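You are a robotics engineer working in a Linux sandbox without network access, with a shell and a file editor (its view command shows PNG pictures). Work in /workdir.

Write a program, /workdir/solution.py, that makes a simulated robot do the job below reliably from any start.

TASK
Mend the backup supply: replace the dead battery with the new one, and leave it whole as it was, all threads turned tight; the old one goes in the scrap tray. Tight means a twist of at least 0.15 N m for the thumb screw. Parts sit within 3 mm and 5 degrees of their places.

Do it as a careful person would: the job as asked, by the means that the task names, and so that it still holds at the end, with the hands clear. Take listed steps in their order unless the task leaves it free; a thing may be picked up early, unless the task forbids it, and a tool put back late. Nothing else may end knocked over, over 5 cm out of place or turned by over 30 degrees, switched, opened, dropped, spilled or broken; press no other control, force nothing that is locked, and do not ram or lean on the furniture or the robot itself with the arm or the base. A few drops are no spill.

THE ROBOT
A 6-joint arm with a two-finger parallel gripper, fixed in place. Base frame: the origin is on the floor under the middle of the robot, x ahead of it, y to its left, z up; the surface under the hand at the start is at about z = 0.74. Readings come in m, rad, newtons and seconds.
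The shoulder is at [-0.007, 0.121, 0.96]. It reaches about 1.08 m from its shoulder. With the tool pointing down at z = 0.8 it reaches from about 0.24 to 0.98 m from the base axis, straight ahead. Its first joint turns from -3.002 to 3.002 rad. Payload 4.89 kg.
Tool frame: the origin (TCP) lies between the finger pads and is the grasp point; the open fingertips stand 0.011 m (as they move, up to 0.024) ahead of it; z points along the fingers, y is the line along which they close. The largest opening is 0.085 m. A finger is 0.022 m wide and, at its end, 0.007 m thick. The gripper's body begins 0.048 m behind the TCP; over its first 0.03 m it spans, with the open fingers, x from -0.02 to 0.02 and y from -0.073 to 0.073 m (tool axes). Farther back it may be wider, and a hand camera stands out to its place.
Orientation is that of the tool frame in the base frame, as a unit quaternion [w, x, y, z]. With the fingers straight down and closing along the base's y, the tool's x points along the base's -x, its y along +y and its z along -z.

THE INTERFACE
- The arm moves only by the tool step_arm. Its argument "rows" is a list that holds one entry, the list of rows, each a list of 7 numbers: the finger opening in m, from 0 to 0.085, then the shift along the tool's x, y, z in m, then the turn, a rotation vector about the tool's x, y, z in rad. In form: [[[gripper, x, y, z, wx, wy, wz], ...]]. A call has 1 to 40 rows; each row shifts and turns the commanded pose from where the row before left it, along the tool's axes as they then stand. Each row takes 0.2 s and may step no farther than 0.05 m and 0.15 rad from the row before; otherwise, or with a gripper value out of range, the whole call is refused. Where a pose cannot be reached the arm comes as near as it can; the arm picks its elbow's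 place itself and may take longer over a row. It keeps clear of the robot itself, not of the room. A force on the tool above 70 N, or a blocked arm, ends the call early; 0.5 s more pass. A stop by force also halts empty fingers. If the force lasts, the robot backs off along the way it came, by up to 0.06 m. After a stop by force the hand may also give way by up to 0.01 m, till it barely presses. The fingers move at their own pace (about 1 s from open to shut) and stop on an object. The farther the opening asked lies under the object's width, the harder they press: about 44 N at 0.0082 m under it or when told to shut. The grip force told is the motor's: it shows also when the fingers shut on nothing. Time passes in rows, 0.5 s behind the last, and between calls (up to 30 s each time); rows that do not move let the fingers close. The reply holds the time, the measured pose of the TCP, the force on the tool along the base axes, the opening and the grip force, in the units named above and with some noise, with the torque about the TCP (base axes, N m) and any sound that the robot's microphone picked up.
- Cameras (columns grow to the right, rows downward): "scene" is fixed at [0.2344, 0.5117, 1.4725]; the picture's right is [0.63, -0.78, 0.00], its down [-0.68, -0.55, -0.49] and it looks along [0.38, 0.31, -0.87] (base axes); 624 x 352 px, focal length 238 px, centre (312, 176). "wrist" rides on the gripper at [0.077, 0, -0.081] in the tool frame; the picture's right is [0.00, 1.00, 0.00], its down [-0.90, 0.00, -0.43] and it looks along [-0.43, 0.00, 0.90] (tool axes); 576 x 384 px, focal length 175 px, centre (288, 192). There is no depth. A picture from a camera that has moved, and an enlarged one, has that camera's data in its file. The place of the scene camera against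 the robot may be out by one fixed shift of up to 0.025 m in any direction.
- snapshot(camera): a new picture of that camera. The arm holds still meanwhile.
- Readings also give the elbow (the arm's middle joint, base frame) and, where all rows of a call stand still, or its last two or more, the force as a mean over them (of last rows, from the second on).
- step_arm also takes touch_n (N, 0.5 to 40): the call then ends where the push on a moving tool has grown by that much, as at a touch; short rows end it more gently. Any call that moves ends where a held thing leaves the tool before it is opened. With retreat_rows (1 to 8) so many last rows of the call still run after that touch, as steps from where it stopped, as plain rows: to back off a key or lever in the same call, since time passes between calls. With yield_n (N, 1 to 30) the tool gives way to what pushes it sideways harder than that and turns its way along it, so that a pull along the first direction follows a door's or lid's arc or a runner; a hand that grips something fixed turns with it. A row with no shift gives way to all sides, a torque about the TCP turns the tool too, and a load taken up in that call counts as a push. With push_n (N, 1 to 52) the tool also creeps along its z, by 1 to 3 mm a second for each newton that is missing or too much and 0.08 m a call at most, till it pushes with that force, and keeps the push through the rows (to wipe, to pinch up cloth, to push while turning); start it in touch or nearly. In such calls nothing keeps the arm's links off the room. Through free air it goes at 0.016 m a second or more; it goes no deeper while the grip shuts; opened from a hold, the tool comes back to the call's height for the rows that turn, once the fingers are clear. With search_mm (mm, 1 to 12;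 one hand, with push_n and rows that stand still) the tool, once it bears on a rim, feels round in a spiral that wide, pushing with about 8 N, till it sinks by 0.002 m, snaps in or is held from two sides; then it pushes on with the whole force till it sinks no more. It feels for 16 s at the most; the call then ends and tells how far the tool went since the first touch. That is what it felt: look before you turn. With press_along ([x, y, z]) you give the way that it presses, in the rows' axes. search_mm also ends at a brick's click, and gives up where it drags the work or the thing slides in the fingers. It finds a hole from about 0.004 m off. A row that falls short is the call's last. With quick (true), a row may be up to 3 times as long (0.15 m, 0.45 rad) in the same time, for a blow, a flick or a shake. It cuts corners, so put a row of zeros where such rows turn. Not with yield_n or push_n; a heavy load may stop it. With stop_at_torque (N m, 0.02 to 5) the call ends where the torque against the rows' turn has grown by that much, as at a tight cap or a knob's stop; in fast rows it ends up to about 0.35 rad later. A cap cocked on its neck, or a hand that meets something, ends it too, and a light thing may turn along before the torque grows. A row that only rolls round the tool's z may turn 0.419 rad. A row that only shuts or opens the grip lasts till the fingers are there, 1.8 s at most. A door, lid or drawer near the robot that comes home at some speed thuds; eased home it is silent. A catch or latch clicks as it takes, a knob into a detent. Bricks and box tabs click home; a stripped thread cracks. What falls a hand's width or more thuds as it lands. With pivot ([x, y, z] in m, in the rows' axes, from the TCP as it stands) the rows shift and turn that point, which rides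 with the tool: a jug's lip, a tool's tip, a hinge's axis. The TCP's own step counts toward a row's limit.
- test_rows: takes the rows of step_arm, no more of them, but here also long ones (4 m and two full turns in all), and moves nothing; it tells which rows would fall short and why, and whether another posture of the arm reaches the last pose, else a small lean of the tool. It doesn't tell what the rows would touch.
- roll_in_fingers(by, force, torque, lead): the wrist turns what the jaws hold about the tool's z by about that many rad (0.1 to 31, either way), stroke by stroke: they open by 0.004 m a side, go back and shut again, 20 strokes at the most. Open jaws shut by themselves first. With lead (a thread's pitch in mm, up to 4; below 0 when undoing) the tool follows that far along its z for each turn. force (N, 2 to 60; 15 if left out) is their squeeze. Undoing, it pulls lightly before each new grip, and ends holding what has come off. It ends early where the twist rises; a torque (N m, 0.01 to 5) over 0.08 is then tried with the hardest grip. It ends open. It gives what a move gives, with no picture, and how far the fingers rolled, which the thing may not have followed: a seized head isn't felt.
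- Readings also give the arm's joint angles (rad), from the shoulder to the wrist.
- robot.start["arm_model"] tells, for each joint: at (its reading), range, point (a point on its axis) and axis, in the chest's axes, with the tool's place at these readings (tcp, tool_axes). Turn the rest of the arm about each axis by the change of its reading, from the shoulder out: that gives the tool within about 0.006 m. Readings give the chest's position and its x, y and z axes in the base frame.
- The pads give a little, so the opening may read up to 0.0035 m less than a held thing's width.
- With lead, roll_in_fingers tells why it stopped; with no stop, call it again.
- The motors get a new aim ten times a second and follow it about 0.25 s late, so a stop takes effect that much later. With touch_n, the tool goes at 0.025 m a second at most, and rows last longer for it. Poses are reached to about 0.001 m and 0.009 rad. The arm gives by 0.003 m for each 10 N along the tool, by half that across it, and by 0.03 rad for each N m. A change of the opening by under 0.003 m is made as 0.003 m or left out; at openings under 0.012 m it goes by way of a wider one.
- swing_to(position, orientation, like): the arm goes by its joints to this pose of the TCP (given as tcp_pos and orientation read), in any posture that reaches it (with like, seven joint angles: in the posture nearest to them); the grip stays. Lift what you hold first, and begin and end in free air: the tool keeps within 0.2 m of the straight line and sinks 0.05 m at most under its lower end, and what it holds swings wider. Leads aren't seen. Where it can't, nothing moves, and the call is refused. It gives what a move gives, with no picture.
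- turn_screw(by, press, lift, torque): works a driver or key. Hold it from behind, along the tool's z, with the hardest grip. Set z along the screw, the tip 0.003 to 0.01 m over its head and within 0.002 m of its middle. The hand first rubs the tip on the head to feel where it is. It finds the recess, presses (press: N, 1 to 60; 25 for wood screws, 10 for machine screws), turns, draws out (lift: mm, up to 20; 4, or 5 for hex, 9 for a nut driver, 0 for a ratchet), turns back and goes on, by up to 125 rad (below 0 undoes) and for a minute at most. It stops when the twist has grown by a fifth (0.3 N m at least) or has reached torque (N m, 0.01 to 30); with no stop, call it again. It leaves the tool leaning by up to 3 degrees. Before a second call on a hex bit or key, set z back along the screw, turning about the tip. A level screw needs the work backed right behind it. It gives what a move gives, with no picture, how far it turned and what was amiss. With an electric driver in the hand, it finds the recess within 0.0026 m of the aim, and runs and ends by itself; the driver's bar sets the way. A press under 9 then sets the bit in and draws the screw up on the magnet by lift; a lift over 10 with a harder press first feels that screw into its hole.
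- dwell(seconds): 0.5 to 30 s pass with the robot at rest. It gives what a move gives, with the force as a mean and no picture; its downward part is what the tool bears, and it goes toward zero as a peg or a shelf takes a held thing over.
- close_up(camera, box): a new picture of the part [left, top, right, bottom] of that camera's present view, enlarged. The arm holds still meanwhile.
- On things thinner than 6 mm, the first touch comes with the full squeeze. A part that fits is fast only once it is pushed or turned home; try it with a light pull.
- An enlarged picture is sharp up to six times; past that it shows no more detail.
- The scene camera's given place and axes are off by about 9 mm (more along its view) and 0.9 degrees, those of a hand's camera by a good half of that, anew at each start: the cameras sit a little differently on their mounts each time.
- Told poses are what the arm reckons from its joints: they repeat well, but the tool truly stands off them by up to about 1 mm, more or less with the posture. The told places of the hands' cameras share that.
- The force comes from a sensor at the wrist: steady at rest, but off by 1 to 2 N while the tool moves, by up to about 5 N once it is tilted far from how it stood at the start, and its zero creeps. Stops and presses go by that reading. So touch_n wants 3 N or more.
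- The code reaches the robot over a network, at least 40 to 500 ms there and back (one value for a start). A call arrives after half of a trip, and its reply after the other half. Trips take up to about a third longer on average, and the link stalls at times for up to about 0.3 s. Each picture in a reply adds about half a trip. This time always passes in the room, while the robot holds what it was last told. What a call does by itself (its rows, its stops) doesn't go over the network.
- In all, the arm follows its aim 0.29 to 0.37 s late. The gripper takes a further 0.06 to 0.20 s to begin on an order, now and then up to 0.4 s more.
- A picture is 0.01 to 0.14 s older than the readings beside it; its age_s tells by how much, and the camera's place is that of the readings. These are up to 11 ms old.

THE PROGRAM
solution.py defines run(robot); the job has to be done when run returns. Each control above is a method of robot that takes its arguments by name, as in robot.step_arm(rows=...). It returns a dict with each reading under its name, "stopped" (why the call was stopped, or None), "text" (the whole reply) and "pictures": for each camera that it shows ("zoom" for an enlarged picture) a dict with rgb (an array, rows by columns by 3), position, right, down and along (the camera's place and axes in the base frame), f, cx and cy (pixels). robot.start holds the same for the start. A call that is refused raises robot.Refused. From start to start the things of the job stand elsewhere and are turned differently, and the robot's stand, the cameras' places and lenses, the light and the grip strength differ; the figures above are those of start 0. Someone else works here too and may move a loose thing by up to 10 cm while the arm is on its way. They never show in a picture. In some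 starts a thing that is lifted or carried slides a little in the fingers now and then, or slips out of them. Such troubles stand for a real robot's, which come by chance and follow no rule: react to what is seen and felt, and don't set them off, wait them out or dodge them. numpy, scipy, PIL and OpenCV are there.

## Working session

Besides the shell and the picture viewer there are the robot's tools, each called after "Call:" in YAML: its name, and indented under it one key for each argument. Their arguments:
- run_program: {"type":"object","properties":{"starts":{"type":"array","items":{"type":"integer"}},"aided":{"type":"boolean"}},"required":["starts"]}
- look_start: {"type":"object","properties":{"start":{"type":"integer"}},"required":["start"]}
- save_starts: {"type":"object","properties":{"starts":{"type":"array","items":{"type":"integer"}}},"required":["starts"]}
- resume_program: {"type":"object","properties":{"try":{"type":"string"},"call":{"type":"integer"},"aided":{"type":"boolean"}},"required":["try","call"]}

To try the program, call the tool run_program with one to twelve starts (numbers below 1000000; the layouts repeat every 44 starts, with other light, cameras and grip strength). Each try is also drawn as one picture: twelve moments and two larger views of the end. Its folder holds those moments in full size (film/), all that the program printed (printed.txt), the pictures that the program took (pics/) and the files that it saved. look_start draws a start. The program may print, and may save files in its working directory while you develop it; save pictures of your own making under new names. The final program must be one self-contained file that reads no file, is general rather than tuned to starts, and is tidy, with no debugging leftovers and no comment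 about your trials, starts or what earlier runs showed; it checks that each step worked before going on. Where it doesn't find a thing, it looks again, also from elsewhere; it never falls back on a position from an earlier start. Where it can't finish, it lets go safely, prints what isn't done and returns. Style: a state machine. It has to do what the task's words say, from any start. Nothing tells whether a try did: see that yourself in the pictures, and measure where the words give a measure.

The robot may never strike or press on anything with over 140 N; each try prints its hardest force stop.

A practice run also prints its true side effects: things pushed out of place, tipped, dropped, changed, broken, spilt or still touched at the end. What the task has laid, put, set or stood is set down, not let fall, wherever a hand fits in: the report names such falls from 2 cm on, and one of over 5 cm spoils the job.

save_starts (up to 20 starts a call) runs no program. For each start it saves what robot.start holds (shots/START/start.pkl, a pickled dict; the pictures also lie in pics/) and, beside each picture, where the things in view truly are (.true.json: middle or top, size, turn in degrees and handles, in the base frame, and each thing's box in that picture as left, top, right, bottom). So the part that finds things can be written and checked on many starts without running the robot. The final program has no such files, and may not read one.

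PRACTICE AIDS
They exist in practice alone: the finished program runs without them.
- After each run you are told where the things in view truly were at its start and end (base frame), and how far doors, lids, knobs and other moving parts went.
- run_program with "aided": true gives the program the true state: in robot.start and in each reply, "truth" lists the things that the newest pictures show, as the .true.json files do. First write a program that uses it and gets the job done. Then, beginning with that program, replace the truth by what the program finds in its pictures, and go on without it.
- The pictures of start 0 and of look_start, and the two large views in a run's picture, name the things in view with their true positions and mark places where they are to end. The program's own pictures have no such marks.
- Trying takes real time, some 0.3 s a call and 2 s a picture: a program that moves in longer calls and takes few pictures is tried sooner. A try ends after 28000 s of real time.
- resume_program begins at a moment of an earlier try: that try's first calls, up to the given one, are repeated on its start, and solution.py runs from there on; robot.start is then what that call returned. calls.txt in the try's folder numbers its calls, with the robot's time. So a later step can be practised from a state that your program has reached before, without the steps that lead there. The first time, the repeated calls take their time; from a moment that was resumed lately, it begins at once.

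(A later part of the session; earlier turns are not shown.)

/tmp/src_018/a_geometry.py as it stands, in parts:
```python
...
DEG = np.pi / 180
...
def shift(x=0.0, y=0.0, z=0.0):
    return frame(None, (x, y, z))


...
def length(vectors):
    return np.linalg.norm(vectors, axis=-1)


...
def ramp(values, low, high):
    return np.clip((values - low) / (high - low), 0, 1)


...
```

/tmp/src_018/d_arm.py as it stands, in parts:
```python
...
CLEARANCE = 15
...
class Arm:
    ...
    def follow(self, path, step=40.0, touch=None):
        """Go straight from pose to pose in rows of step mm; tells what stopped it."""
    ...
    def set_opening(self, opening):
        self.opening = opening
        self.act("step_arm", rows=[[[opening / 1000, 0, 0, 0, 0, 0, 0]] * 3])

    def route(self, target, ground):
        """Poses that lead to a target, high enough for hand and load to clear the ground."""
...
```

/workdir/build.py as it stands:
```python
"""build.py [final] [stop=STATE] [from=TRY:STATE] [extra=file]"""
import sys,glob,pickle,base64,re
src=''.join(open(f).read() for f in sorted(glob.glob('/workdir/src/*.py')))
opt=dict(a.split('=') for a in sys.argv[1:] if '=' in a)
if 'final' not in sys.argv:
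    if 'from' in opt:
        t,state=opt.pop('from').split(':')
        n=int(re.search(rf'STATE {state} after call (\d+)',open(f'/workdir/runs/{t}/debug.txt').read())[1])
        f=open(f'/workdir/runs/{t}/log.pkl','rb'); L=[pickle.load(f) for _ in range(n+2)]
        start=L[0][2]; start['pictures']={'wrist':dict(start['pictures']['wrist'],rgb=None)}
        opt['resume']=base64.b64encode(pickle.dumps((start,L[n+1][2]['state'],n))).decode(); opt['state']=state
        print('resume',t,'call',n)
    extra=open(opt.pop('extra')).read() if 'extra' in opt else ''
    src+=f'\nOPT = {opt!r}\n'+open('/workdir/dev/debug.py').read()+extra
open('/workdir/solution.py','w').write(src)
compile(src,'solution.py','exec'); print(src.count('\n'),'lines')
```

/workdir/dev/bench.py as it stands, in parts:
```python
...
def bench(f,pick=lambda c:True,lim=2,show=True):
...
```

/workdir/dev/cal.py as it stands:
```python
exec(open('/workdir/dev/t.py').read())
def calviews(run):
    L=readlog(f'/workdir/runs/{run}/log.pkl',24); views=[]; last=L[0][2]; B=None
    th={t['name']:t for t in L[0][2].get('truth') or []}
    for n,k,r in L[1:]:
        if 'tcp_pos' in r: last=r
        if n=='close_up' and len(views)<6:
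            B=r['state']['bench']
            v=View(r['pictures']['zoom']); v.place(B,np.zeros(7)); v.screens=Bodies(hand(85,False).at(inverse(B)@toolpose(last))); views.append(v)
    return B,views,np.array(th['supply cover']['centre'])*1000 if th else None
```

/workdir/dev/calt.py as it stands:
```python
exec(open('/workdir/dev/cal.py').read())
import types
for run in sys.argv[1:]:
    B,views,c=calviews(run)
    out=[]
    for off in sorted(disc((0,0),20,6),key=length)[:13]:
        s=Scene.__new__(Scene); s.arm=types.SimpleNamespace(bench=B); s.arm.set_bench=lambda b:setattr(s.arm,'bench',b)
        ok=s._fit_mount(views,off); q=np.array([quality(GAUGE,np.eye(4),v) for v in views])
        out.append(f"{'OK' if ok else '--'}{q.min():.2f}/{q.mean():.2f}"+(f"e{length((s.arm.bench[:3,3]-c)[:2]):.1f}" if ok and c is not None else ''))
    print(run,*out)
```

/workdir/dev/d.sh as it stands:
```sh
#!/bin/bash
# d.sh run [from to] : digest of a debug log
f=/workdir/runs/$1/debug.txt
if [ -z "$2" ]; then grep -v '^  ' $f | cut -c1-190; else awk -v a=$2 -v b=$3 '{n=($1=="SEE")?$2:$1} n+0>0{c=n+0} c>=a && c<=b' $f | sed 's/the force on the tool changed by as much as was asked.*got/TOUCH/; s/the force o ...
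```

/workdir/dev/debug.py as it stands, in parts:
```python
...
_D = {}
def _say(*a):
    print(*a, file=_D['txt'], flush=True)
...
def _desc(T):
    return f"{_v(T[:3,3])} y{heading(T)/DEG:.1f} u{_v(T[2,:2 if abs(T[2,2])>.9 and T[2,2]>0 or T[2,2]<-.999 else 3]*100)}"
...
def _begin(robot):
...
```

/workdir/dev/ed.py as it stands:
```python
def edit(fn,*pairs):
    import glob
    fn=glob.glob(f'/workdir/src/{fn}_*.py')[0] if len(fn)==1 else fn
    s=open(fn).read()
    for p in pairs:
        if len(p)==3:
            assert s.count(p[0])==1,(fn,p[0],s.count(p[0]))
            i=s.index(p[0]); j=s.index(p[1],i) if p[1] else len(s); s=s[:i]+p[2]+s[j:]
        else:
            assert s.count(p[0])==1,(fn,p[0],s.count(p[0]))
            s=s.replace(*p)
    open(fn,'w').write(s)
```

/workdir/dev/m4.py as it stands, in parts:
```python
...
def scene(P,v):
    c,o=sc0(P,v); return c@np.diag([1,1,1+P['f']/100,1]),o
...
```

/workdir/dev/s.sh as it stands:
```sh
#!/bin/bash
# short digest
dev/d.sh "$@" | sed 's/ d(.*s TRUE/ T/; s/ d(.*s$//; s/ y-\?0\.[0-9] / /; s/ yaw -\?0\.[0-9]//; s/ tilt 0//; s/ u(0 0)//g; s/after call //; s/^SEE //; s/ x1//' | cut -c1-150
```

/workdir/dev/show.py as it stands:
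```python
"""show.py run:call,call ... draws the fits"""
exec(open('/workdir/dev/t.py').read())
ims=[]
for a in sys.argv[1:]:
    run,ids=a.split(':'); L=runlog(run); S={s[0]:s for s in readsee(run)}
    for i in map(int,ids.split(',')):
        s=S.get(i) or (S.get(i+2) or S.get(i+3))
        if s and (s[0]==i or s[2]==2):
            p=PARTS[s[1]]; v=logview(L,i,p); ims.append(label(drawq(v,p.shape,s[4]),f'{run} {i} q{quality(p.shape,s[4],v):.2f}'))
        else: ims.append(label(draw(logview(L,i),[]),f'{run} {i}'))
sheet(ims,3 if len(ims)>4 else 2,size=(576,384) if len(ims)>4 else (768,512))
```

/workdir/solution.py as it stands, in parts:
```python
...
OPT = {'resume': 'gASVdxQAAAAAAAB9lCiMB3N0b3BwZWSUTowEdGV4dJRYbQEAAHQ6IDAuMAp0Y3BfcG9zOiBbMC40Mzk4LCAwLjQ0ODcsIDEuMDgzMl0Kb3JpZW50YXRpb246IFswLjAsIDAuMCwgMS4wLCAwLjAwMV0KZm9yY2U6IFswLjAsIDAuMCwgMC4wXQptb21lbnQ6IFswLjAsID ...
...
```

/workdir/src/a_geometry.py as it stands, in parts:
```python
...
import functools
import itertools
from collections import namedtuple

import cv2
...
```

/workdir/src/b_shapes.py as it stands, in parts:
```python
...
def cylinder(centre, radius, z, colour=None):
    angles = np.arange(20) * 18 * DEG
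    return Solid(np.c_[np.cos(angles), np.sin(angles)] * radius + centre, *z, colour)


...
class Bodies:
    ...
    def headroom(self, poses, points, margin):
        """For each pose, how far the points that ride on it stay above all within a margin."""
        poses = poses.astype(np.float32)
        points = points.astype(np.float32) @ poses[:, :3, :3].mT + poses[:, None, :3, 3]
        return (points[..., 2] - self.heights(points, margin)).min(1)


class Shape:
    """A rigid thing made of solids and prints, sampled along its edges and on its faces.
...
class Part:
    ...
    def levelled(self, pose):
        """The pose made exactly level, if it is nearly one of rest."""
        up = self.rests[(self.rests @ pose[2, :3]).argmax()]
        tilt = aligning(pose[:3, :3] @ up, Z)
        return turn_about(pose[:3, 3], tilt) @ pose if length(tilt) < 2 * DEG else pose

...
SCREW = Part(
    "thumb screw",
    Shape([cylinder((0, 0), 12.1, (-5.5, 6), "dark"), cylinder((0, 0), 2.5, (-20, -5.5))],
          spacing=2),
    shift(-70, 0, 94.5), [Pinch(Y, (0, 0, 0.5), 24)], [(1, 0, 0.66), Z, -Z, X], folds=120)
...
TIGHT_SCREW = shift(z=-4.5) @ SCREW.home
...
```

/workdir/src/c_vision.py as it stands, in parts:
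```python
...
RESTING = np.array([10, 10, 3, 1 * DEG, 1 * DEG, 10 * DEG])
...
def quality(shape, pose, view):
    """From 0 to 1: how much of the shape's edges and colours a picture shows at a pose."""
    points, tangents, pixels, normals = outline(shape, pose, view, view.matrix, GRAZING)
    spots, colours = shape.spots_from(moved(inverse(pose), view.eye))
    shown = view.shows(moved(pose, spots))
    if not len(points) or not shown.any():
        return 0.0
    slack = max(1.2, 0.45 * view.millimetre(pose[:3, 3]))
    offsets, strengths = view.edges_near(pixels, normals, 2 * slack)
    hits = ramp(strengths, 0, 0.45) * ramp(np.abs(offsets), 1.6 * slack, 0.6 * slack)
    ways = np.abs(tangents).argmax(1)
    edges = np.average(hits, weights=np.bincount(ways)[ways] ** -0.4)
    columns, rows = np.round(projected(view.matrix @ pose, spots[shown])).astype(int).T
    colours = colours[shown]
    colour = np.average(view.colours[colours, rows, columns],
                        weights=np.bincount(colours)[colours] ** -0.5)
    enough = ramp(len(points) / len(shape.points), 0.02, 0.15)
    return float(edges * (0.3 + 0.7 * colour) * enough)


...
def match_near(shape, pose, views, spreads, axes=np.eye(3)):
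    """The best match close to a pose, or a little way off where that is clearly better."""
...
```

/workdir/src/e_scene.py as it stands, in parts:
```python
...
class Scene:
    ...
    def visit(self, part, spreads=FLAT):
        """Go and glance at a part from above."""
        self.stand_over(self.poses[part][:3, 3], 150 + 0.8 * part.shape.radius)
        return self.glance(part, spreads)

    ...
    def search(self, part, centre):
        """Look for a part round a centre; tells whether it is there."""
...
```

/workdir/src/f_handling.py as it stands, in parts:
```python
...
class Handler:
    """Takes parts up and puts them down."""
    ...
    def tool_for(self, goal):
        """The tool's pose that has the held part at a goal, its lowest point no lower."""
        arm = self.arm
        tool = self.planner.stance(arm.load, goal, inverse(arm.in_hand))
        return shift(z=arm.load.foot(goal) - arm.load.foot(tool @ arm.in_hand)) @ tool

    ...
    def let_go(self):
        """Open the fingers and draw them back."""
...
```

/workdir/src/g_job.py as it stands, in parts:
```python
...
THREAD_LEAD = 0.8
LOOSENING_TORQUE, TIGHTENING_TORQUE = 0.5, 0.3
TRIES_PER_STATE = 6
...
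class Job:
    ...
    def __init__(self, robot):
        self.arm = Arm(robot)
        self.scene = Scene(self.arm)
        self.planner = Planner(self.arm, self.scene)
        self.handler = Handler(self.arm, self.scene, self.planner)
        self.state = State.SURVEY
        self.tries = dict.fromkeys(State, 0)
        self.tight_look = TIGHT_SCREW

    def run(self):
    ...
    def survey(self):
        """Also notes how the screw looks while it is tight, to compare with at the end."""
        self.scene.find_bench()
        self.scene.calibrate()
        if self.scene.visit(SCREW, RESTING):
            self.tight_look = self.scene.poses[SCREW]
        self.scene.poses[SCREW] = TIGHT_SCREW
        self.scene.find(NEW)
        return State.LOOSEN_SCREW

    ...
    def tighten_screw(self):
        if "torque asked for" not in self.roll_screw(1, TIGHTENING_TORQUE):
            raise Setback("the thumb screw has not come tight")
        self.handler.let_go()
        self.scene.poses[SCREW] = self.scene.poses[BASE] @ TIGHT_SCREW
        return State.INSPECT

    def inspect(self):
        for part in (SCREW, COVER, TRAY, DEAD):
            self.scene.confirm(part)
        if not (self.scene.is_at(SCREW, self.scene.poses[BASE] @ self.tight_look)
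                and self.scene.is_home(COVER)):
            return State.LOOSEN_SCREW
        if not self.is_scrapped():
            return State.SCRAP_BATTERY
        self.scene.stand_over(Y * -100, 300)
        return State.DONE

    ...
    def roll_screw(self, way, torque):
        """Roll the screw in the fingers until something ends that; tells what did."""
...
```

Call:
resume_program:
  try: "018_start11"
  call: 200
  aided: true

```text
start 11: the program ran to its end; ended at 905 s after 130 calls; force stops 0; side effects: ups screw is still touched; picture: runs/023_start11/film.png
truly, at the start (base frame, m): new battery middle [0.727, 0.421, 0.781], turned 26.0 degrees; supply cover middle [0.53, 0.566, 0.816], turned -45.0 degrees; thumb screw middle [0.481, 0.615, 0.835], turned -45.0 degrees; ups scrap top [0.413, 0.796, 0.756], turned -45.0 degrees; backup supply unit middle [0.53, 0.566, 0.791], turned -45.0 degrees; grey job board middle [0.537, 0.573, 0.746], turned -45.0 degrees
truly, at the end (base frame, m): supply cover middle [0.531, 0.566, 0.817], turned -45.0 degrees; thumb screw middle [0.481, 0.616, 0.835], turned -19.0 degrees; dead battery middle [0.414, 0.796, 0.785], turned -45.0 degrees; ups scrap top [0.414, 0.796, 0.756], turned -45.0 degrees; backup supply unit middle [0.531, 0.566, 0.791], turned -45.0 degrees; grey job board middle [0.537, 0.573, 0.746], turned -45.0 degrees; scrap tray middle [0.414, 0.796, 0.767], turned -45.0 degrees; backup supply leaflet middle [0.738, 0.769, 0.873], turned -43.0 degrees
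grip -89.8 0.02 -4.0  
-0.02x4  -85.8 -0.14 -1.0  
-0.02x4  -81.0 -0.15 4.0  
-0.02x4  -76.5 -0.15 8.0  
-0.02x4  -71.7 -0.12 13.0  
-0.02x4  -67.3 -0.08 17.0  
-0.02x4  -62.6 -0.08 22.0  
-0.02x4  -58.0 -0.12 26.0  
-0.02x4  -53.4 -0.05 31.0  
-0.02x4  -48.7 -0.05 35.0  
-0.02x4  -43.9 -0.01 40.0  
-0.02x4  -39.2 -0.03 45.0  
-0.02x4  -34.9 -0.02 49.0  
-0.02x4  -30.2 -0.02 54.0  
-0.02x4  -25.7 -0.02 58.0  
-0.02x4  -21.1 -0.02 63.0  
-0.02x4  -16.6 -0.01 67.0  
-0.02x4  -12.0 -0.02 72.0  
-0.02x4  -7.4 -0.02 76.0  
-0.02x4  -2.7 -0.02 81.0  
-0.02x4  2.1 0.0 86.0  
-0.02x4  6.4 -0.03 90.0  
-0.02x4  11.3 -0.02 95.0  
-0.02x4  15.8 -0.02 100.0  
-0.02x4  20.3 -0.01 104.0  
-0.02x4  24.9 -0.02 109.0  
-0.02x4  29.7 -0.01 114.0  
-0.02x4  34.3 -0.02 118.0  
-0.02x4  38.8 0.01 123.0  
0.02x4  34.3 0.02 118.0  
0.02x4  29.6 0.03 113.0  
0.02x4  25.4 0.04 109.0  
0.02x4  20.7 0.03 104.0  
0.02x4  16.1 0.02 100.0  
0.02x4  11.3 0.03 95.0  
0.02x4  6.6 0.04 90.0  
0.02x4  2.4 0.02 86.0  
0.02x4  -2.5 0.04 81.0  
0.02x4  -7.0 0.04 77.0  
0.02x4  -11.8 0.04 72.0  
0.02x4  -16.2 0.04 67.0  
0.02x4  -21.1 0.03 63.0  
0.02x4  -25.4 0.02 58.0  
0.02x4  -30.3 0.03 53.0  
0.02x4  -34.5 0.04 49.0  
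0.02x4  -39.3 0.08 44.0  
0.02x4  -43.6 0.06 40.0  
0.02x4  -48.3 0.05 35.0  
0.02x4  -53.1 0.09 31.0  
0.02x4  -57.6 0.14 26.0  
0.02x4  -61.9 0.1 22.0  
0.02x4  -66.5 0.1 17.0  
0.02x4  -71.1 0.15 13.0  
0.02x4  -75.8 0.18 8.0  
0.02x4  -80.2 0.23 4.0  
0.02x4  -85.2 0.16 -1.0  
0.02x4  -89.4 0.28 -5.0  
0.02x4  -94.0 0.24 -9.0  
0.02x4  -98.4 0.42 -12.0  
0.02x4  -103.0 0.43 -16.0  
0.02x4  -107.7 0.32 -17.0  
0.02x4  -112.3 0.23 -18.0  
0.02x4  -117.0 0.24 -19.0
```

```bash
cd /workdir && cat > /tmp/x_t2.py <<'EOF'
def run(robot):
    job = _begin(robot); arm = job.arm
    for tq in (0.3,0.35,0.4,0.45,0.6,1.0):
        s=job.roll_screw(1,tq); tx=arm.reading['text'].split('fingers rolled')[1].replace('\n',' ')
        job.handler.let_go()
        t = {t['name']: t for t in arm.robot.snapshot(camera='wrist')['truth']}
        print(tq,tx,t['thumb screw']['yaw'],t['supply cover']['yaw'],arm.reading['t'])
EOF
python build.py from=018_start11:INSPECT extra=/tmp/x_t2.py
```

```text
resume 018_start11 call 200
1780 lines
```

Call:
resume_program:
  try: "018_start11"
  call: 200
  aided: true

```text
start 11: the program ran to its end; ended at 958 s after 37 calls; force stops 0; side effects: none; picture: runs/024_start11/film.png
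truly, at the start (base frame, m): new battery middle [0.727, 0.421, 0.781], turned 26.0 degrees; supply cover middle [0.53, 0.566, 0.816], turned -45.0 degrees; thumb screw middle [0.481, 0.615, 0.835], turned -45.0 degrees; ups scrap top [0.413, 0.796, 0.756], turned -45.0 degrees; backup supply unit middle [0.53, 0.566, 0.791], turned -45.0 degrees; grey job board middle [0.537, 0.573, 0.746], turned -45.0 degrees
truly, at the end (base frame, m): supply cover middle [0.53, 0.566, 0.817], turned -45.0 degrees; thumb screw middle [0.481, 0.616, 0.835], turned -32.0 degrees; dead battery middle [0.414, 0.796, 0.785], turned -45.0 degrees; ups scrap top [0.413, 0.796, 0.756], turned -45.0 degrees; backup supply unit middle [0.53, 0.566, 0.791], turned -45.0 degrees; grey job board middle [0.537, 0.573, 0.746], turned -45.0 degrees; scrap tray middle [0.413, 0.796, 0.767], turned -45.0 degrees; backup supply leaflet middle [0.738, 0.769, 0.873], turned -43.0 degrees
0.3 : 0.017 strokes: 2 stopped: the twist at the wrist rose to the torque asked for -9.0 -45.0 781.1
0.35 : 0.017 strokes: 2 stopped: the twist at the wrist rose to the torque asked for -12.0 -45.0 801.8
0.4 : 2.653 strokes: 5 stopped: the twist at the wrist rose to the torque asked for -22.0 -45.0 843.9
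0.45 : 2.653 strokes: 4 stopped: it turns too hard, or the strokes slip, at about 0.43 N m -25.0 -45.0 881.9
0.6 : 2.653 strokes: 4 stopped: it turns too hard, or the strokes slip, at about 0.50 N m -30.0 -45.0 920.8
1.0 : 2.793 strokes: 4 stopped: it turns too hard, or the strokes slip, at about 0.51 N m -32.0 -45.0 957.3
```

```bash
cd /workdir && cat > /tmp/e5.py <<'EOF'
exec(open('/workdir/dev/ed.py').read())
edit('a',('import itertools\n','import itertools\nimport re\n'))
edit('b',('Shape([cylinder((0, 0), 12.1, (-5.5, 6), "dark")','Shape([cylinder((0, 0), 12.2, (-5.5, 6), "dark")'))
edit('g',('''        self.tight_look = TIGHT_SCREW
''',''),
('''        """Also notes how the screw looks while it is tight, to compare with at the end."""
''',''),
('''        if self.scene.visit(SCREW, RESTING):
            self.tight_look = self.scene.poses[SCREW]
        self.scene.poses[SCREW] = TIGHT_SCREW
''',''),
('@ self.tight_look)','@ TIGHT_SCREW)'),
('LOOSENING_TORQUE, TIGHTENING_TORQUE = 0.5, 0.3','LOOSENING_TORQUE, TIGHTENING_TORQUE, SURELY_TIGHT = 0.5, 0.35, 0.25'),
('''        if "torque asked for" not in self.roll_screw(1, TIGHTENING_TORQUE):
''','''        stopped = self.roll_screw(1, TIGHTENING_TORQUE)
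        slip = re.search(r"at about ([\\d.]+) N m", stopped)
        if not ("torque asked for" in stopped or (slip and float(slip[1]) >= SURELY_TIGHT)):
'''))
EOF
python /tmp/e5.py; cat > /tmp/b6.py <<'EOF'
exec(open('/workdir/dev/bench.py').read())
R=bench(lambda c,v,r:match_near(SCREW.shape,c['prior'],[v],RESTING),lambda c:c['name']=='thumb screw',lim=100)
print(np.sort([r[2][2,3] for r in R.values()]).round(1))
EOF
python /tmp/b6.py; dev/s.sh 019_start19 | grep -v "^ *[0-9]* step" | sed -n '1,200p' | cut -c1-110 | tail -62
```

```text
b screw free n=40 q 0.64/0.70 bias [ 0.1  0.4 -0.2  0.1  0.1  0. ] sd [0.4 0.5 0.4 0.5 0.4 0.6] bad 0
[57.5 57.6 57.6 57.7 57.8 57.8 57.9 57.9 57.9 58.  58.1 58.2 58.3 59.4 89.6 89.6 89.7 89.8 89.9 89.9 89.9 90.  90.  90.1 90.2 90.2 90.4 93.5 93.7 93.7 93.8 93.8 93.8 93.8 93.9 93.9 93.9 94.1 94.1
 95.2]
68 backup supply q=0.85 (-0.2 0.1 1) u(0 0.2) T (1.4 0.5 38.2)
STATE REMOVE_CLAMP 68
PLAN battery clamp grip (0 0 26.8) open 34 goal (70 -105 21) y-90.0 0.4s
70 battery clamp q=0.96 (51.7 0.5 58.1) y-90.0 T (52.3 0.5 54.2)
75 battery clamp q=0.84 (51 0.5 71.5) y-90.0 u(-0.3 0.5) T (52.3 0.5 67.2)
77 battery clamp q=0.68 (69.3 -105 36.4) y-89.8 u(0.3 -0.1) T (69.9 -104.9 31.2)
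82 battery clamp q=0.84 (69.6 -105.5 21.6) y-89.7 u(-0.3 0) T (70.6 -105.6 16.2)
84 backup supply q=0.90 (-0.1 0.2 1.2) T (1.4 0.5 38.2)
STATE REMOVE_LINK 84
PLAN terminal link grip (0 0 17.8) open 56 goal (-40 -105 13.3) y0.0 u(-25 0) 0.5s
86 terminal link q=0.97 (-24.7 0.2 65) T (-22.6 0.5 60.2)
91 terminal link q=0.86 (-24.1 0.1 78.8) u(-0.1 -0.2) T (-22.6 0.5 73.2)
93 terminal link q=0.91 (-40.7 -105.2 27.4) u(-25 -0.3) T (-40.4 -104.8 22.2) tilt 14
99 terminal link q=0.95 (-39.5 -105.2 13.7) u(-25.5 -0.3) T (-39.7 -104.1 8.2) tilt 14
103 backup supply q=0.96 (0 -0.1 0.9) u(0 0.1) T (1.4 0.5 38.2)
STATE SCRAP_BATTERY 103
107 scrap tray q=0.92 (-245.1 80.2 15.2) T (-243.9 80.6 14.2)
PLAN dead battery grip (-3 0 30.6) open 61 goal (-245.1 80.2 30.2) y-0.0 0.8s
109 dead battery q=0.95 (27.1 -0.2 31) T (28.3 0.5 33.2)
114 dead battery q=0.79 (26.7 -0.2 44) u(-0.7 0.5) T (28.3 0.5 46.2)
117 dead battery q=0.87 (-244.8 79.5 44.8) u(1.3 0.1) T (-243.2 79.9 47.2) tilt 1
119 scrap tray q=0.87 (-245.4 80 15.4) T (-243.9 80.6 14.2)
124 dead battery q=0.94 (-245.1 80.4 30.8) u(0.1 0.1) T (-243.9 80.6 32.2)
127 backup supply q=0.92 (-0.2 -0.1 0.9) u(0 0.1) T (1.4 0.5 38.2)
STATE FIT_BATTERY 127
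PLAN new battery grip (-3 0 30.6) open 61 goal (27.8 -0.2 31) y-0.0 0.4s
129 new battery q=0.85 (227.9 116 26.8) y-94.9 u(0.4 4.4) T (227.8 116.4 28.2) yaw -95.0
133 new battery q=0.87 (226.3 116.5 40.4) y-94.7 u(-0.1 -0.1) T (227.8 116.4 42.2) yaw -95.0
136 new battery q=0.71 (25.9 0.5 85.5) u(0.2 0.4) T (27.6 1.2 87.2)
142 new battery q=0.84 (27 0 30.5) u(-0.6 -0.6) T (29.7 0.5 33.2)
144 backup supply q=0.97 (-0.1 0 1.3) u(-0.1 0.1) T (1.4 0.5 38.2)
STATE FIT_LINK 144
PLAN terminal link grip (0 0 17.8) open 56 goal (-24.1 0 64.7) y-0.0 0.1s
146 terminal link q=0.95 (-39.6 -104.9 13.7) u(-25 0) T (-39.7 -104.1 8.2) tilt 14
153 terminal link q=0.91 (-38.5 -104.8 26.9) u(-24.9 -0.1) T (-38.2 -104.1 21.2) tilt 14
155 terminal link q=0.87 (-23.9 -0.2 88.6) u(0 -0.7) T (-22.6 0.5 83.2)
160 terminal link q=0.99 (-24.2 0.1 66) u(-0.1 -0.4) T (-22.6 0.5 60.2)
162 backup supply q=0.90 (-0.2 0.2 1) u(0 0.2) T (1.4 0.5 38.2)
STATE FIT_CLAMP 162
PLAN battery clamp grip (0 0 26.8) open 34 goal (51.8 0.2 58) y-90.0 0.1s
165 battery clamp q=0.84 (69.7 -105.5 21.6) y-89.7 T (70.6 -105.6 16.2)
169 battery clamp q=0.67 (68.9 -105.7 35) y-89.7 u(-0.6 1.9) T (69.9 -106.3 30.2) tilt 1
171 battery clamp q=0.83 (51.1 0.4 92.6) y-89.8 u(-0.7 0.3) T (52.3 0.5 88.2)
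176 battery clamp q=0.99 (51.9 0.2 58.8) y-89.8 u(0.1 0) T (52.3 0.5 54.2)
178 backup supply q=0.86 (-0.1 0.3 1.3) u(0.1 0) T (1.4 0.5 38.2)
STATE FIT_COVER 178
PLAN cover grip (0 0 51.8) open 34 goal (-0.1 0.3 57) y-0.0 0.0s
180 cover q=0.79 (-219.4 -65.2 24.8) T (-217.8 -64.4 31.2)
186 cover q=0.84 (-219.6 -65.9 38.1) u(-0.2 1.1) T (-218.5 -65.1 45.2)
188 cover q=0.92 (0.2 0 75.5) u(0.2 -1.4) T (1.4 0.5 82.2) tilt 1
194 cover q=0.85 (-0.1 0.4 57.1) u(-0.3 -0.7) T (1.4 0.5 64.2)
196 cover q=0.93 (0.2 0.2 57) T (1.4 0.5 64.2)
STATE FIT_SCREW 196
198 thumb screw q=0.74 (-70 0.1 96.2) y1.6 u(0.1 2.6) T (-69.3 0.6 86.2) yaw 92.0
200 cover q=0.92 (0 0.2 57) T (1.4 0.5 64.2)
STATE TIGHTEN_SCREW 200
212 cover q=0.94 (0.3 0.2 57) T (1.4 0.5 64.2)
STATE INSPECT 212
214 thumb screw q=0.71 (-70.2 0 92.1) y-15.3 u(-1.3 2.3) T (-69.3 0.6 82.2) yaw 38.0
216 cover q=0.94 (0.4 0.2 57.2) u(-0.2 0) T (1.4 0.5 64.2)
218 scrap tray q=0.91 (-244.8 80.3 15.4) T (-243.9 80.6 14.2)
220 dead battery q=0.95 (-244.8 80.5 30.7) u(0.2 0) T (-243.9 80.6 32.2)
```

```bash
cd /workdir && cat > /tmp/e6.py <<'EOF'
exec(open('/workdir/dev/ed.py').read())
edit('c',('enough = ramp(len(points) / len(shape.points), 0.02, 0.15)','enough = ramp(len(points) * shape.spacing / shape.radius, 0.4, 2.8)'))
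edit('b',('if length(tilt) < 2 * DEG else pose','if length(tilt) < 3 * DEG else pose'))
EOF
python /tmp/e6.py; python /tmp/b6.py | head -1; python dev/calt.py 019_start12 019_start16 018_start4 2>&1 | tail -4 | cut -c1-200
cat > dev/x_drop.py <<'EOF'
_co = Handler.carry_over
def _carry(self, goal):
    arm = self.arm; part = arm.load
    if 'rng' not in _D:
        _D['rng'] = np.random.default_rng(int(abs(self.scene.lens[0]) * 1e6) + int(OPT.get('seed', 0)))
        _D['which'] = set(_D['rng'].choice(8, int(OPT.get('n', 2)), replace=False)); _D['seen'] = []
    rng, st = _D['rng'], _D['job'].state
    if st not in _D['seen']:
        _D['seen'].append(st)
        if len(_D['seen']) - 1 in _D['which']:
            ground = self.scene.ground()
            height = CLEARANCE - ground.headroom(goal[None], part.shape.wire, 8)[0]
            path = arm.route(shift(z=height) @ self.tool_for(goal), ground)
            k = rng.integers(1, len(path))
            arm.follow(path[:k], 25)
            _say('INJECT', part.name, _desc(arm.pose @ arm.in_hand)); print('INJECT', part.name)
            o = arm.opening; arm.set_opening(min(85, o + 24)); arm.set_opening(o)
    return _co(self, goal)
Handler.carry_over = _carry
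EOF
python build.py extra=dev/x_drop.py cap=2200
```

```text
b screw free n=40 q 0.93/0.97 bias [ 0.1  0.4 -0.2  0.1  0.  -0.1] sd [0.4 0.5 0.3 0.4 0.2 0.5] bad 0
019_start12 OK0.77/0.82e1.6 OK0.77/0.82e1.6 OK0.77/0.82e1.6 --0.31/0.68 --0.34/0.63 OK0.77/0.82e1.6 OK0.77/0.82e1.6 --0.24/0.61 --0.32/0.61 OK0.77/0.82e1.6 --0.24/0.61 --0.32/0.61 --0.15/0.50
019_start16 OK0.71/0.82e0.5 OK0.72/0.82e0.5 OK0.71/0.82e0.5 OK0.71/0.82e0.5 OK0.71/0.82e0.5 OK0.71/0.82e0.5 OK0.71/0.82e0.5 OK0.71/0.82e0.5 OK0.71/0.82e0.5 OK0.72/0.82e0.5 OK0.71/0.82e0.5 OK0.71/0.82e
018_start4 OK0.75/0.84e1.7 OK0.75/0.84e1.6 OK0.76/0.84e1.6 OK0.75/0.84e1.6 OK0.76/0.84e1.6 OK0.75/0.84e1.6 OK0.75/0.84e1.6 OK0.76/0.84e1.6 --0.36/0.62 OK0.76/0.84e1.7 OK0.76/0.84e1.6 --0.36/0.62 --0.3
1790 lines
```

Call:
run_program:
  starts: [44,45,46,47,48,49]
  aided: true

```text
start 44: the program ran to its end; ended at 693 s after 194 calls; force stops 0; side effects: none; picture: runs/025_start44/film.png
truly, at the start (base frame, m): new battery middle [0.597, 0.45, 0.781], turned -159.0 degrees; supply cover middle [0.424, 0.601, 0.816], turned -45.0 degrees; thumb screw middle [0.375, 0.651, 0.835], turned -45.0 degrees; ups scrap top [0.308, 0.831, 0.756], turned -45.0 degrees; backup supply unit middle [0.424, 0.601, 0.791], turned -45.0 degrees; grey job board middle [0.431, 0.608, 0.746], turned -45.0 degrees
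truly, at the end (base frame, m): new battery middle [0.597, 0.45, 0.781], turned -159.0 degrees; supply cover middle [0.224, 0.71, 0.784], turned -45.0 degrees; terminal link middle [0.407, 0.618, 0.813], turned -45.0 degrees; battery clamp middle [0.461, 0.564, 0.807], turned -45.0 degrees; thumb screw middle [0.289, 0.623, 0.764], turned -99.0 degrees; dead battery middle [0.444, 0.581, 0.786], turned -45.0 degrees; ups scrap top [0.308, 0.831, 0.756], turned -45.0 degrees; backup supply unit middle [0.424, 0.601, 0.791], turned -45.0 degrees; grey job board middle [0.431, 0.608, 0.746], turned -45.0 degrees; scrap tray middle [0.308, 0.831, 0.767], turned -45.0 degrees; backup supply leaflet middle [0.639, 0.794, 0.873], turned -45.0 degrees
INJECT cover
Setback while trying to take the cover off: the cover is not in the fingers as it was.
Setback while trying to see that the thumb screw is safe: the fingers cannot get at the thumb screw.
Setback while trying to see that the thumb screw is safe: the fingers cannot get at the thumb screw.
Setback while trying to see that the thumb screw is safe: the fingers cannot get at the thumb screw.
Setback while trying to see that the thumb screw is safe: the fingers cannot get at the thumb screw.
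Setback while trying to see that the thumb screw is safe: the fingers cannot get at the thumb screw.
Setback while trying to see that the thumb screw is safe: the fingers cannot get at the thumb screw.
Not done: see that the thumb screw is safe; take the clamp off; take the terminal link off; put the dead battery in the scrap tray; put the new battery in; push the terminal link home; push the clamp home; put the cover on; set the thumb screw on its thread; tighten the thumb screw; check the finished work.

start 45: the program ran to its end; ended at 1085 s after 329 calls; force stops 0; side effects: none; picture: runs/025_start45/film.png
truly, at the start (base frame, m): new battery middle [0.697, 0.556, 0.781], turned -137.0 degrees; supply cover middle [0.495, 0.672, 0.816], turned -45.0 degrees; thumb screw middle [0.445, 0.721, 0.835], turned -45.0 degrees; ups scrap top [0.378, 0.902, 0.756], turned -45.0 degrees; backup supply unit middle [0.495, 0.672, 0.791], turned -45.0 degrees
truly, at the end (base frame, m): new battery middle [0.697, 0.556, 0.781], turned -137.0 degrees; supply cover middle [0.294, 0.614, 0.773], turned -71.0 degrees; terminal link middle [0.478, 0.689, 0.813], turned -45.0 degrees; battery clamp middle [0.532, 0.635, 0.807], turned -45.0 degrees; dead battery middle [0.515, 0.652, 0.786], turned -45.0 degrees; ups scrap top [0.378, 0.902, 0.756], turned -45.0 degrees; backup supply leaflet middle [0.695, 0.882, 0.873], turned -46.0 degrees; backup supply unit middle [0.495, 0.672, 0.791], turned -45.0 degrees; grey job board middle [0.502, 0.679, 0.746], turned -45.0 degrees; blue staff t-shirt middle [0.843, 0.326, 0.784], its own corners (two of the hem, then the upper outer ends) [[0.782, 0.254, 0.743], [0.837, 0.347, 0.742],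 [0.877, 0.178, 0.752], [0.752, 0.32, 0.741]], the middle of its top edge [0.943, 0.381, 0.745], 12% lying open
INJECT cover
Setback while trying to take the cover off: the cover is not in the fingers as it was.
Setback while trying to take the cover off: the cover is not to be found.
Setback while trying to take the cover off: the cover is not to be found.
Setback while trying to take the cover off: the cover is not to be found.
Setback while trying to take the cover off: the cover is not to be found.
Setback while trying to take the cover off: the cover is not to be found.
Not done: take the cover off; see that the thumb screw is safe; take the clamp off; take the terminal link off; put the dead battery in the scrap tray; put the new battery in; push the terminal link home; push the clamp home; put the cover on; set the thumb screw on its thread; tighten the thumb screw; check the finished work.

start 46: the program ran to its end; ended at 1192 s after 365 calls; force stops 0; side effects: none; picture: runs/025_start46/film.png
truly, at the start (base frame, m): new battery middle [0.73, 0.451, 0.781], turned -16.0 degrees; supply cover middle [0.495, 0.53, 0.816], turned -45.0 degrees; thumb screw middle [0.445, 0.58, 0.835], turned -45.0 degrees; ups scrap top [0.378, 0.76, 0.756], turned -45.0 degrees; blue staff t-shirt middle [0.843, 0.185, 0.784], its own corners (two of the hem, then the upper outer ends) [[0.782, 0.113, 0.743], [0.837, 0.205, 0.742], [0.877, 0.037, 0.752], [0.752, 0.178, 0.741]], the middle of its top edge [0.943, 0.24, 0.745], 12% lying open; backup supply unit middle [0.495, 0.53, 0.791], turned -45.0 degrees
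truly, at the end (base frame, m): supply cover middle [0.495, 0.53, 0.817], turned -45.0 degrees; thumb screw middle [0.445, 0.58, 0.835], turned -93.0 degrees; dead battery middle [0.374, 0.769, 0.785], turned -47.0 degrees; ups scrap top [0.373, 0.769, 0.756], turned -47.0 degrees; backup supply unit middle [0.495, 0.53, 0.791], turned -45.0 degrees; grey job board middle [0.502, 0.537, 0.746], turned -45.0 degrees; scrap tray middle [0.373, 0.769, 0.767], turned -47.0 degrees; backup supply leaflet middle [0.746, 0.69, 0.873], turned -45.0 degrees
INJECT cover
Setback while trying to take the cover off: the cover is not in the fingers as it was.
INJECT dead battery
Setback while trying to put the dead battery in the scrap tray: the dead battery is not in the fingers as it was.
Setback while trying to set the thumb screw on its thread: the thumb screw does not come to lie as it should.
Setback while trying to set the thumb screw on its thread: the thumb screw does not come to lie as it should.
Setback while trying to set the thumb screw on its thread: the thumb screw does not come to lie as it should.
The supply is mended.

start 47: the program ran to its end; ended at 900 s after 251 calls; force stops 0; side effects: ups dead was dropped, not set down; picture: runs/025_start47/film.png
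truly, at the start (base frame, m): new battery middle [0.848, 0.344, 0.781], turned -126.0 degrees; supply cover middle [0.566, 0.53, 0.816], turned -45.0 degrees; thumb screw middle [0.516, 0.58, 0.835], turned -45.0 degrees; ups scrap top [0.449, 0.76, 0.756], turned -45.0 degrees
truly, at the end (base frame, m): supply cover middle [0.566, 0.53, 0.817], turned -45.0 degrees; thumb screw middle [0.516, 0.58, 0.835], turned -13.0 degrees; dead battery middle [0.462, 0.745, 0.785], turned -39.0 degrees; ups scrap top [0.449, 0.76, 0.756], turned -45.0 degrees; backup supply unit middle [0.566, 0.53, 0.791], turned -45.0 degrees; grey job board middle [0.573, 0.537, 0.746], turned -45.0 degrees; scrap tray middle [0.449, 0.76, 0.767], turned -45.0 degrees; backup supply leaflet middle [0.765, 0.744, 0.873], turned -46.0 degrees
INJECT battery clamp
Setback while trying to take the clamp off: the battery clamp is not in the fingers as it was.
INJECT dead battery
Setback while trying to put the dead battery in the scrap tray: the dead battery is not in the fingers as it was.
The supply is mended.

start 48: the program ran to its end; ended at 508 s after 157 calls; force stops 0; side effects: none; picture: runs/025_start48/film.png
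truly, at the start (base frame, m): new battery middle [0.791, 0.405, 0.781], turned -155.0 degrees; supply cover middle [0.601, 0.566, 0.816], turned -45.0 degrees; thumb screw middle [0.551, 0.615, 0.835], turned -45.0 degrees; ups scrap top [0.484, 0.796, 0.756], turned -45.0 degrees; backup supply unit middle [0.601, 0.566, 0.791], turned -45.0 degrees; grey job board middle [0.608, 0.573, 0.746], turned -45.0 degrees
truly, at the end (base frame, m): new battery middle [0.791, 0.405, 0.781], turned -155.0 degrees; supply cover middle [0.419, 0.664, 0.784], turned -45.0 degrees; thumb screw middle [0.37, 0.714, 0.803], turned 47.0 degrees; dead battery middle [0.641, 0.559, 0.817], turned -82.0 degrees; ups scrap top [0.484, 0.796, 0.756], turned -45.0 degrees; scrap tray middle [0.484, 0.796, 0.767], turned -45.0 degrees; backup supply unit middle [0.601, 0.566, 0.791], turned -45.0 degrees; grey job board middle [0.608, 0.573, 0.746], turned -45.0 degrees; backup supply leaflet middle [0.826, 0.749, 0.873], turned -45.0 degrees
INJECT cover
Setback while trying to take the cover off: the cover is not in the fingers as it was.
INJECT dead battery
Setback while trying to put the dead battery in the scrap tray: the dead battery is not in the fingers as it was.
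Setback while trying to put the dead battery in the scrap tray: there is no room to put the dead battery down.
Setback while trying to put the dead battery in the scrap tray: there is no room to put the dead battery down.
Setback while trying to put the dead battery in the scrap tray: there is no room to put the dead battery down.
Setback while trying to put the dead battery in the scrap tray: there is no room to put the dead battery down.
Setback while trying to put the dead battery in the scrap tray: there is no room to put the dead battery down.
Not done: put the dead battery in the scrap tray; put the new battery in; push the terminal link home; push the clamp home; put the cover on; set the thumb screw on its thread; tighten the thumb screw; check the finished work.

start 49: the program ran to its end; ended at 938 s after 296 calls; force stops 0; side effects: none; picture: runs/025_start49/film.png
truly, at the start (base frame, m): new battery middle [0.777, 0.41, 0.781], turned 70.0 degrees; supply cover middle [0.601, 0.566, 0.816], turned -45.0 degrees; thumb screw middle [0.551, 0.615, 0.835], turned -45.0 degrees; ups scrap top [0.484, 0.796, 0.756], turned -45.0 degrees
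truly, at the end (base frame, m): supply cover middle [0.602, 0.565, 0.817], turned -45.0 degrees; thumb screw middle [0.552, 0.615, 0.835], turned -12.0 degrees; dead battery middle [0.497, 0.783, 0.785], turned -45.0 degrees; ups scrap top [0.484, 0.796, 0.756], turned -45.0 degrees; backup supply unit middle [0.601, 0.566, 0.791], turned -45.0 degrees; grey job board middle [0.608, 0.573, 0.746], turned -45.0 degrees; scrap tray middle [0.484, 0.796, 0.767], turned -45.0 degrees; backup supply leaflet middle [0.787, 0.784, 0.873], turned -46.0 degrees
INJECT dead battery
Setback while trying to put the dead battery in the scrap tray: the dead battery is not in the fingers as it was.
INJECT terminal link
Setback while trying to push the terminal link home: the terminal link is not in the fingers as it was.
The supply is mended.
```

```bash
cd /workdir; cat dev/d.sh; cat > dev/i.sh <<'EOF'
#!/bin/bash
# digest after a pattern: run pattern lines
dev/s.sh $1 | grep -v "^ *[0-9]* \(step\|dwel\)" | grep -A$3 -m${4:-1} "$2" | cut -c1-140
EOF
chmod +x dev/i.sh; dev/i.sh 025_start44 INJECT 34 | grep -v x2; echo; dev/i.sh 025_start48 "INJECT dead" 12; ls runs/025_start45/film | tail -3
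```

```text
#!/bin/bash
# d.sh run [from to] : digest of a debug log
f=/workdir/runs/$1/debug.txt
if [ -z "$2" ]; then grep -v '^  ' $f | cut -c1-190; else awk -v a=$2 -v b=$3 '{n=($1=="SEE")?$2:$1} n+0>0{c=n+0} c>=a && c<=b' $f | sed 's/the force on the tool changed by as much as was asked.*got/TOUCH/; s/the force on the tool changed by as much as was asked; the commanded pose now lies on the row.s line,\?/TOUCH/' | cut -c1-210; fi
INJECT cover (-21.9 -6.8 117.7) u(0 0.1)
SETBACK the cover is not in the fingers as it was
55 backup supply q=0.14 (5.4 3.7 0.4) y-10.7 T (0.3 -0.7 39.4)
STATE REMOVE_COVER 59
61 scrap tray q=0.92 (-245.1 80.5 15.4) T (-244.4 79.8 15.4)
PLAN cover grip (0 0 51.8) open 34 goal (-220 -65 25) y0.0 0.0s
71 cover q=0.93 (-26.9 -10.4 71.5) y-10.1 u(19.9 4.7) T (-27.9 -10.6 79.4) yaw -10.0 tilt 12
75 cover q=0.86 (-27.5 -10 84.9) y-9.9 u(20.4 4.9) T (-28.6 -11.3 92.4) yaw -10.0 tilt 12
77 cover q=0.85 (-220.1 -64.7 39.6) u(0.7 -0.2) T (-219.5 -65.1 47.4) tilt 1
82 cover q=0.84 (-219.2 -64.6 25) u(0.1 1) T (-218.1 -65.1 32.4)
84 backup supply q=0.87 (0.2 0.2 1) u(0.1 -0.2) T (0.3 -0.7 39.4)
STATE KEEP_SCREW 84
86 thumb screw q=0.06 (-295.2 -69 62) y6.5 u(-3.4 -1.4) T (-110.6 -80.7 12.4) yaw -54.0 tilt 90

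INJECT dead battery (5 6.7 118.6) u(0.1 -0.3)
SETBACK the dead battery is not in the fingers as it was
126 backup supply q=0.59 (-0.1 -0.1 1) u(-0.1 0.4) T (-0.7 0.3 38.6)
STATE SCRAP_BATTERY 126
128 scrap tray q=0.78 (-244.9 79.7 15.5) T (-246.1 80.2 14.6)
132 dead battery x2 q=0.11 (3.7 -8.7 108.3) y-1.1 u(13.4 9.2) T (32.5 23.7 64.6) yaw -37.0 tilt 75
132 dead battery x2 q=0.20 (4.7 -2 32.7) y-2.3 u(29.3 7.6) T (32.5 23.7 64.6) yaw -37.0 tilt 75
136 dead battery x2 q=0.53 (31.1 21.2 64.9) y143.1 u(2.8 97.1 23.6) T (32.5 23.7 64.6) yaw -37.0 tilt 75
136 dead battery x2 q=0.50 (31.2 21.2 65) y-37.0 u(-2.7 -97.1 23.7) T (32.5 23.7 64.6) yaw -37.0 tilt 75
136 dead battery x2 q=0.26 (31.1 21.2 64.9) y143.0 u(3.1 -97.1 -23.6) T (32.5 23.7 64.6) yaw -37.0 tilt 75
136 dead battery x2 q=0.57 (31.1 21.2 64.9) y-37.0 u(-3.1 97.1 -23.6) T (32.5 23.7 64.6) yaw -37.0 tilt 75
140 dead battery x2 q=0.42 (31.1 21.4 64.6) y143.1 u(3.3 96.9 24.6) T (32.5 23.7 64.6) yaw -37.0 tilt 75
140 dead battery x2 q=0.44 (31.2 21.3 64.9) y-37.0 u(-3.1 -97 24.1) T (32.5 23.7 64.6) yaw -37.0 tilt 75
09_736s.png
10_928s.png
11_1085s.png
```

```bash
cd /workdir && grep "SEE" runs/025_start44/debug.txt | tail -1 | cut -c1-200;  grep "SEE" runs/025_start48/debug.txt | tail -1| cut -c1-200; dev/i.sh 025_start45 INJECT 14 | awk '{print $1,$2,$3,$4,$5,$6,$7,$8}' | head -12;  python dev/show.py 025_start44:192,86 025_start48:154,126 025_start45:59,61
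```

```text
SEE 193 thumb screw x2 q=0.66 (-117.4 -84.1 12.4) y-86.7 u(-99.9 -3 -2) d(-0.2 -0.1 0.6) a(-3.1 -1.6 -0.7) 0.7s TRUE (-110.6 -80.7 12.4) yaw -54.0 tilt 90
SEE 156 scrap tray x1 q=0.74 (-245 79.8 15.6) y0.1 u(0 0) d(0.1 0 0) a(0 0 0) 0.9s TRUE (-246.1 80.2 14.6) yaw -0.0 tilt 0
INJECT cover (-88.3 -26 118.1) u(0.3 0.2) 
SETBACK the cover is not in the fingers
53 backup supply q=0.87 (-0.5 -0.1 1.1) u(0
STATE REMOVE_COVER 53     
56 scrap tray q=0.72 (-245.3 80.5 15.5) T
60 cover x2 q=0.24 (-82.2 -10.8 122.2) u(-0.5
60 cover x2 q=0.23 (-16.2 -4.9 51.2) y1.0
66 cover x2 q=0.18 (-82.8 -22.8 129.4) u(-3.3
66 cover x2 q=0.25 (-3.4 -6.4 45.1) u(-3.5
70 cover x2 q=0.33 (-102.7 -185.3 29.2) y153.5
70 cover x2 q=0.28 (-104.4 -184.4 25.2) y-27.0
74 cover x2 q=0.11 (-89.6 -26.4 122.1) y1.4Traceback (most recent call last):
  File "/workdir/dev/show.py", line 10, in <module>
    else: ims.append(label(draw(logview(L,i),[]),f'{run} {i}'))
                                ~~~~~~~^^^^^
  File "<string>", line 27, in logview
IndexError: list index out of range
```

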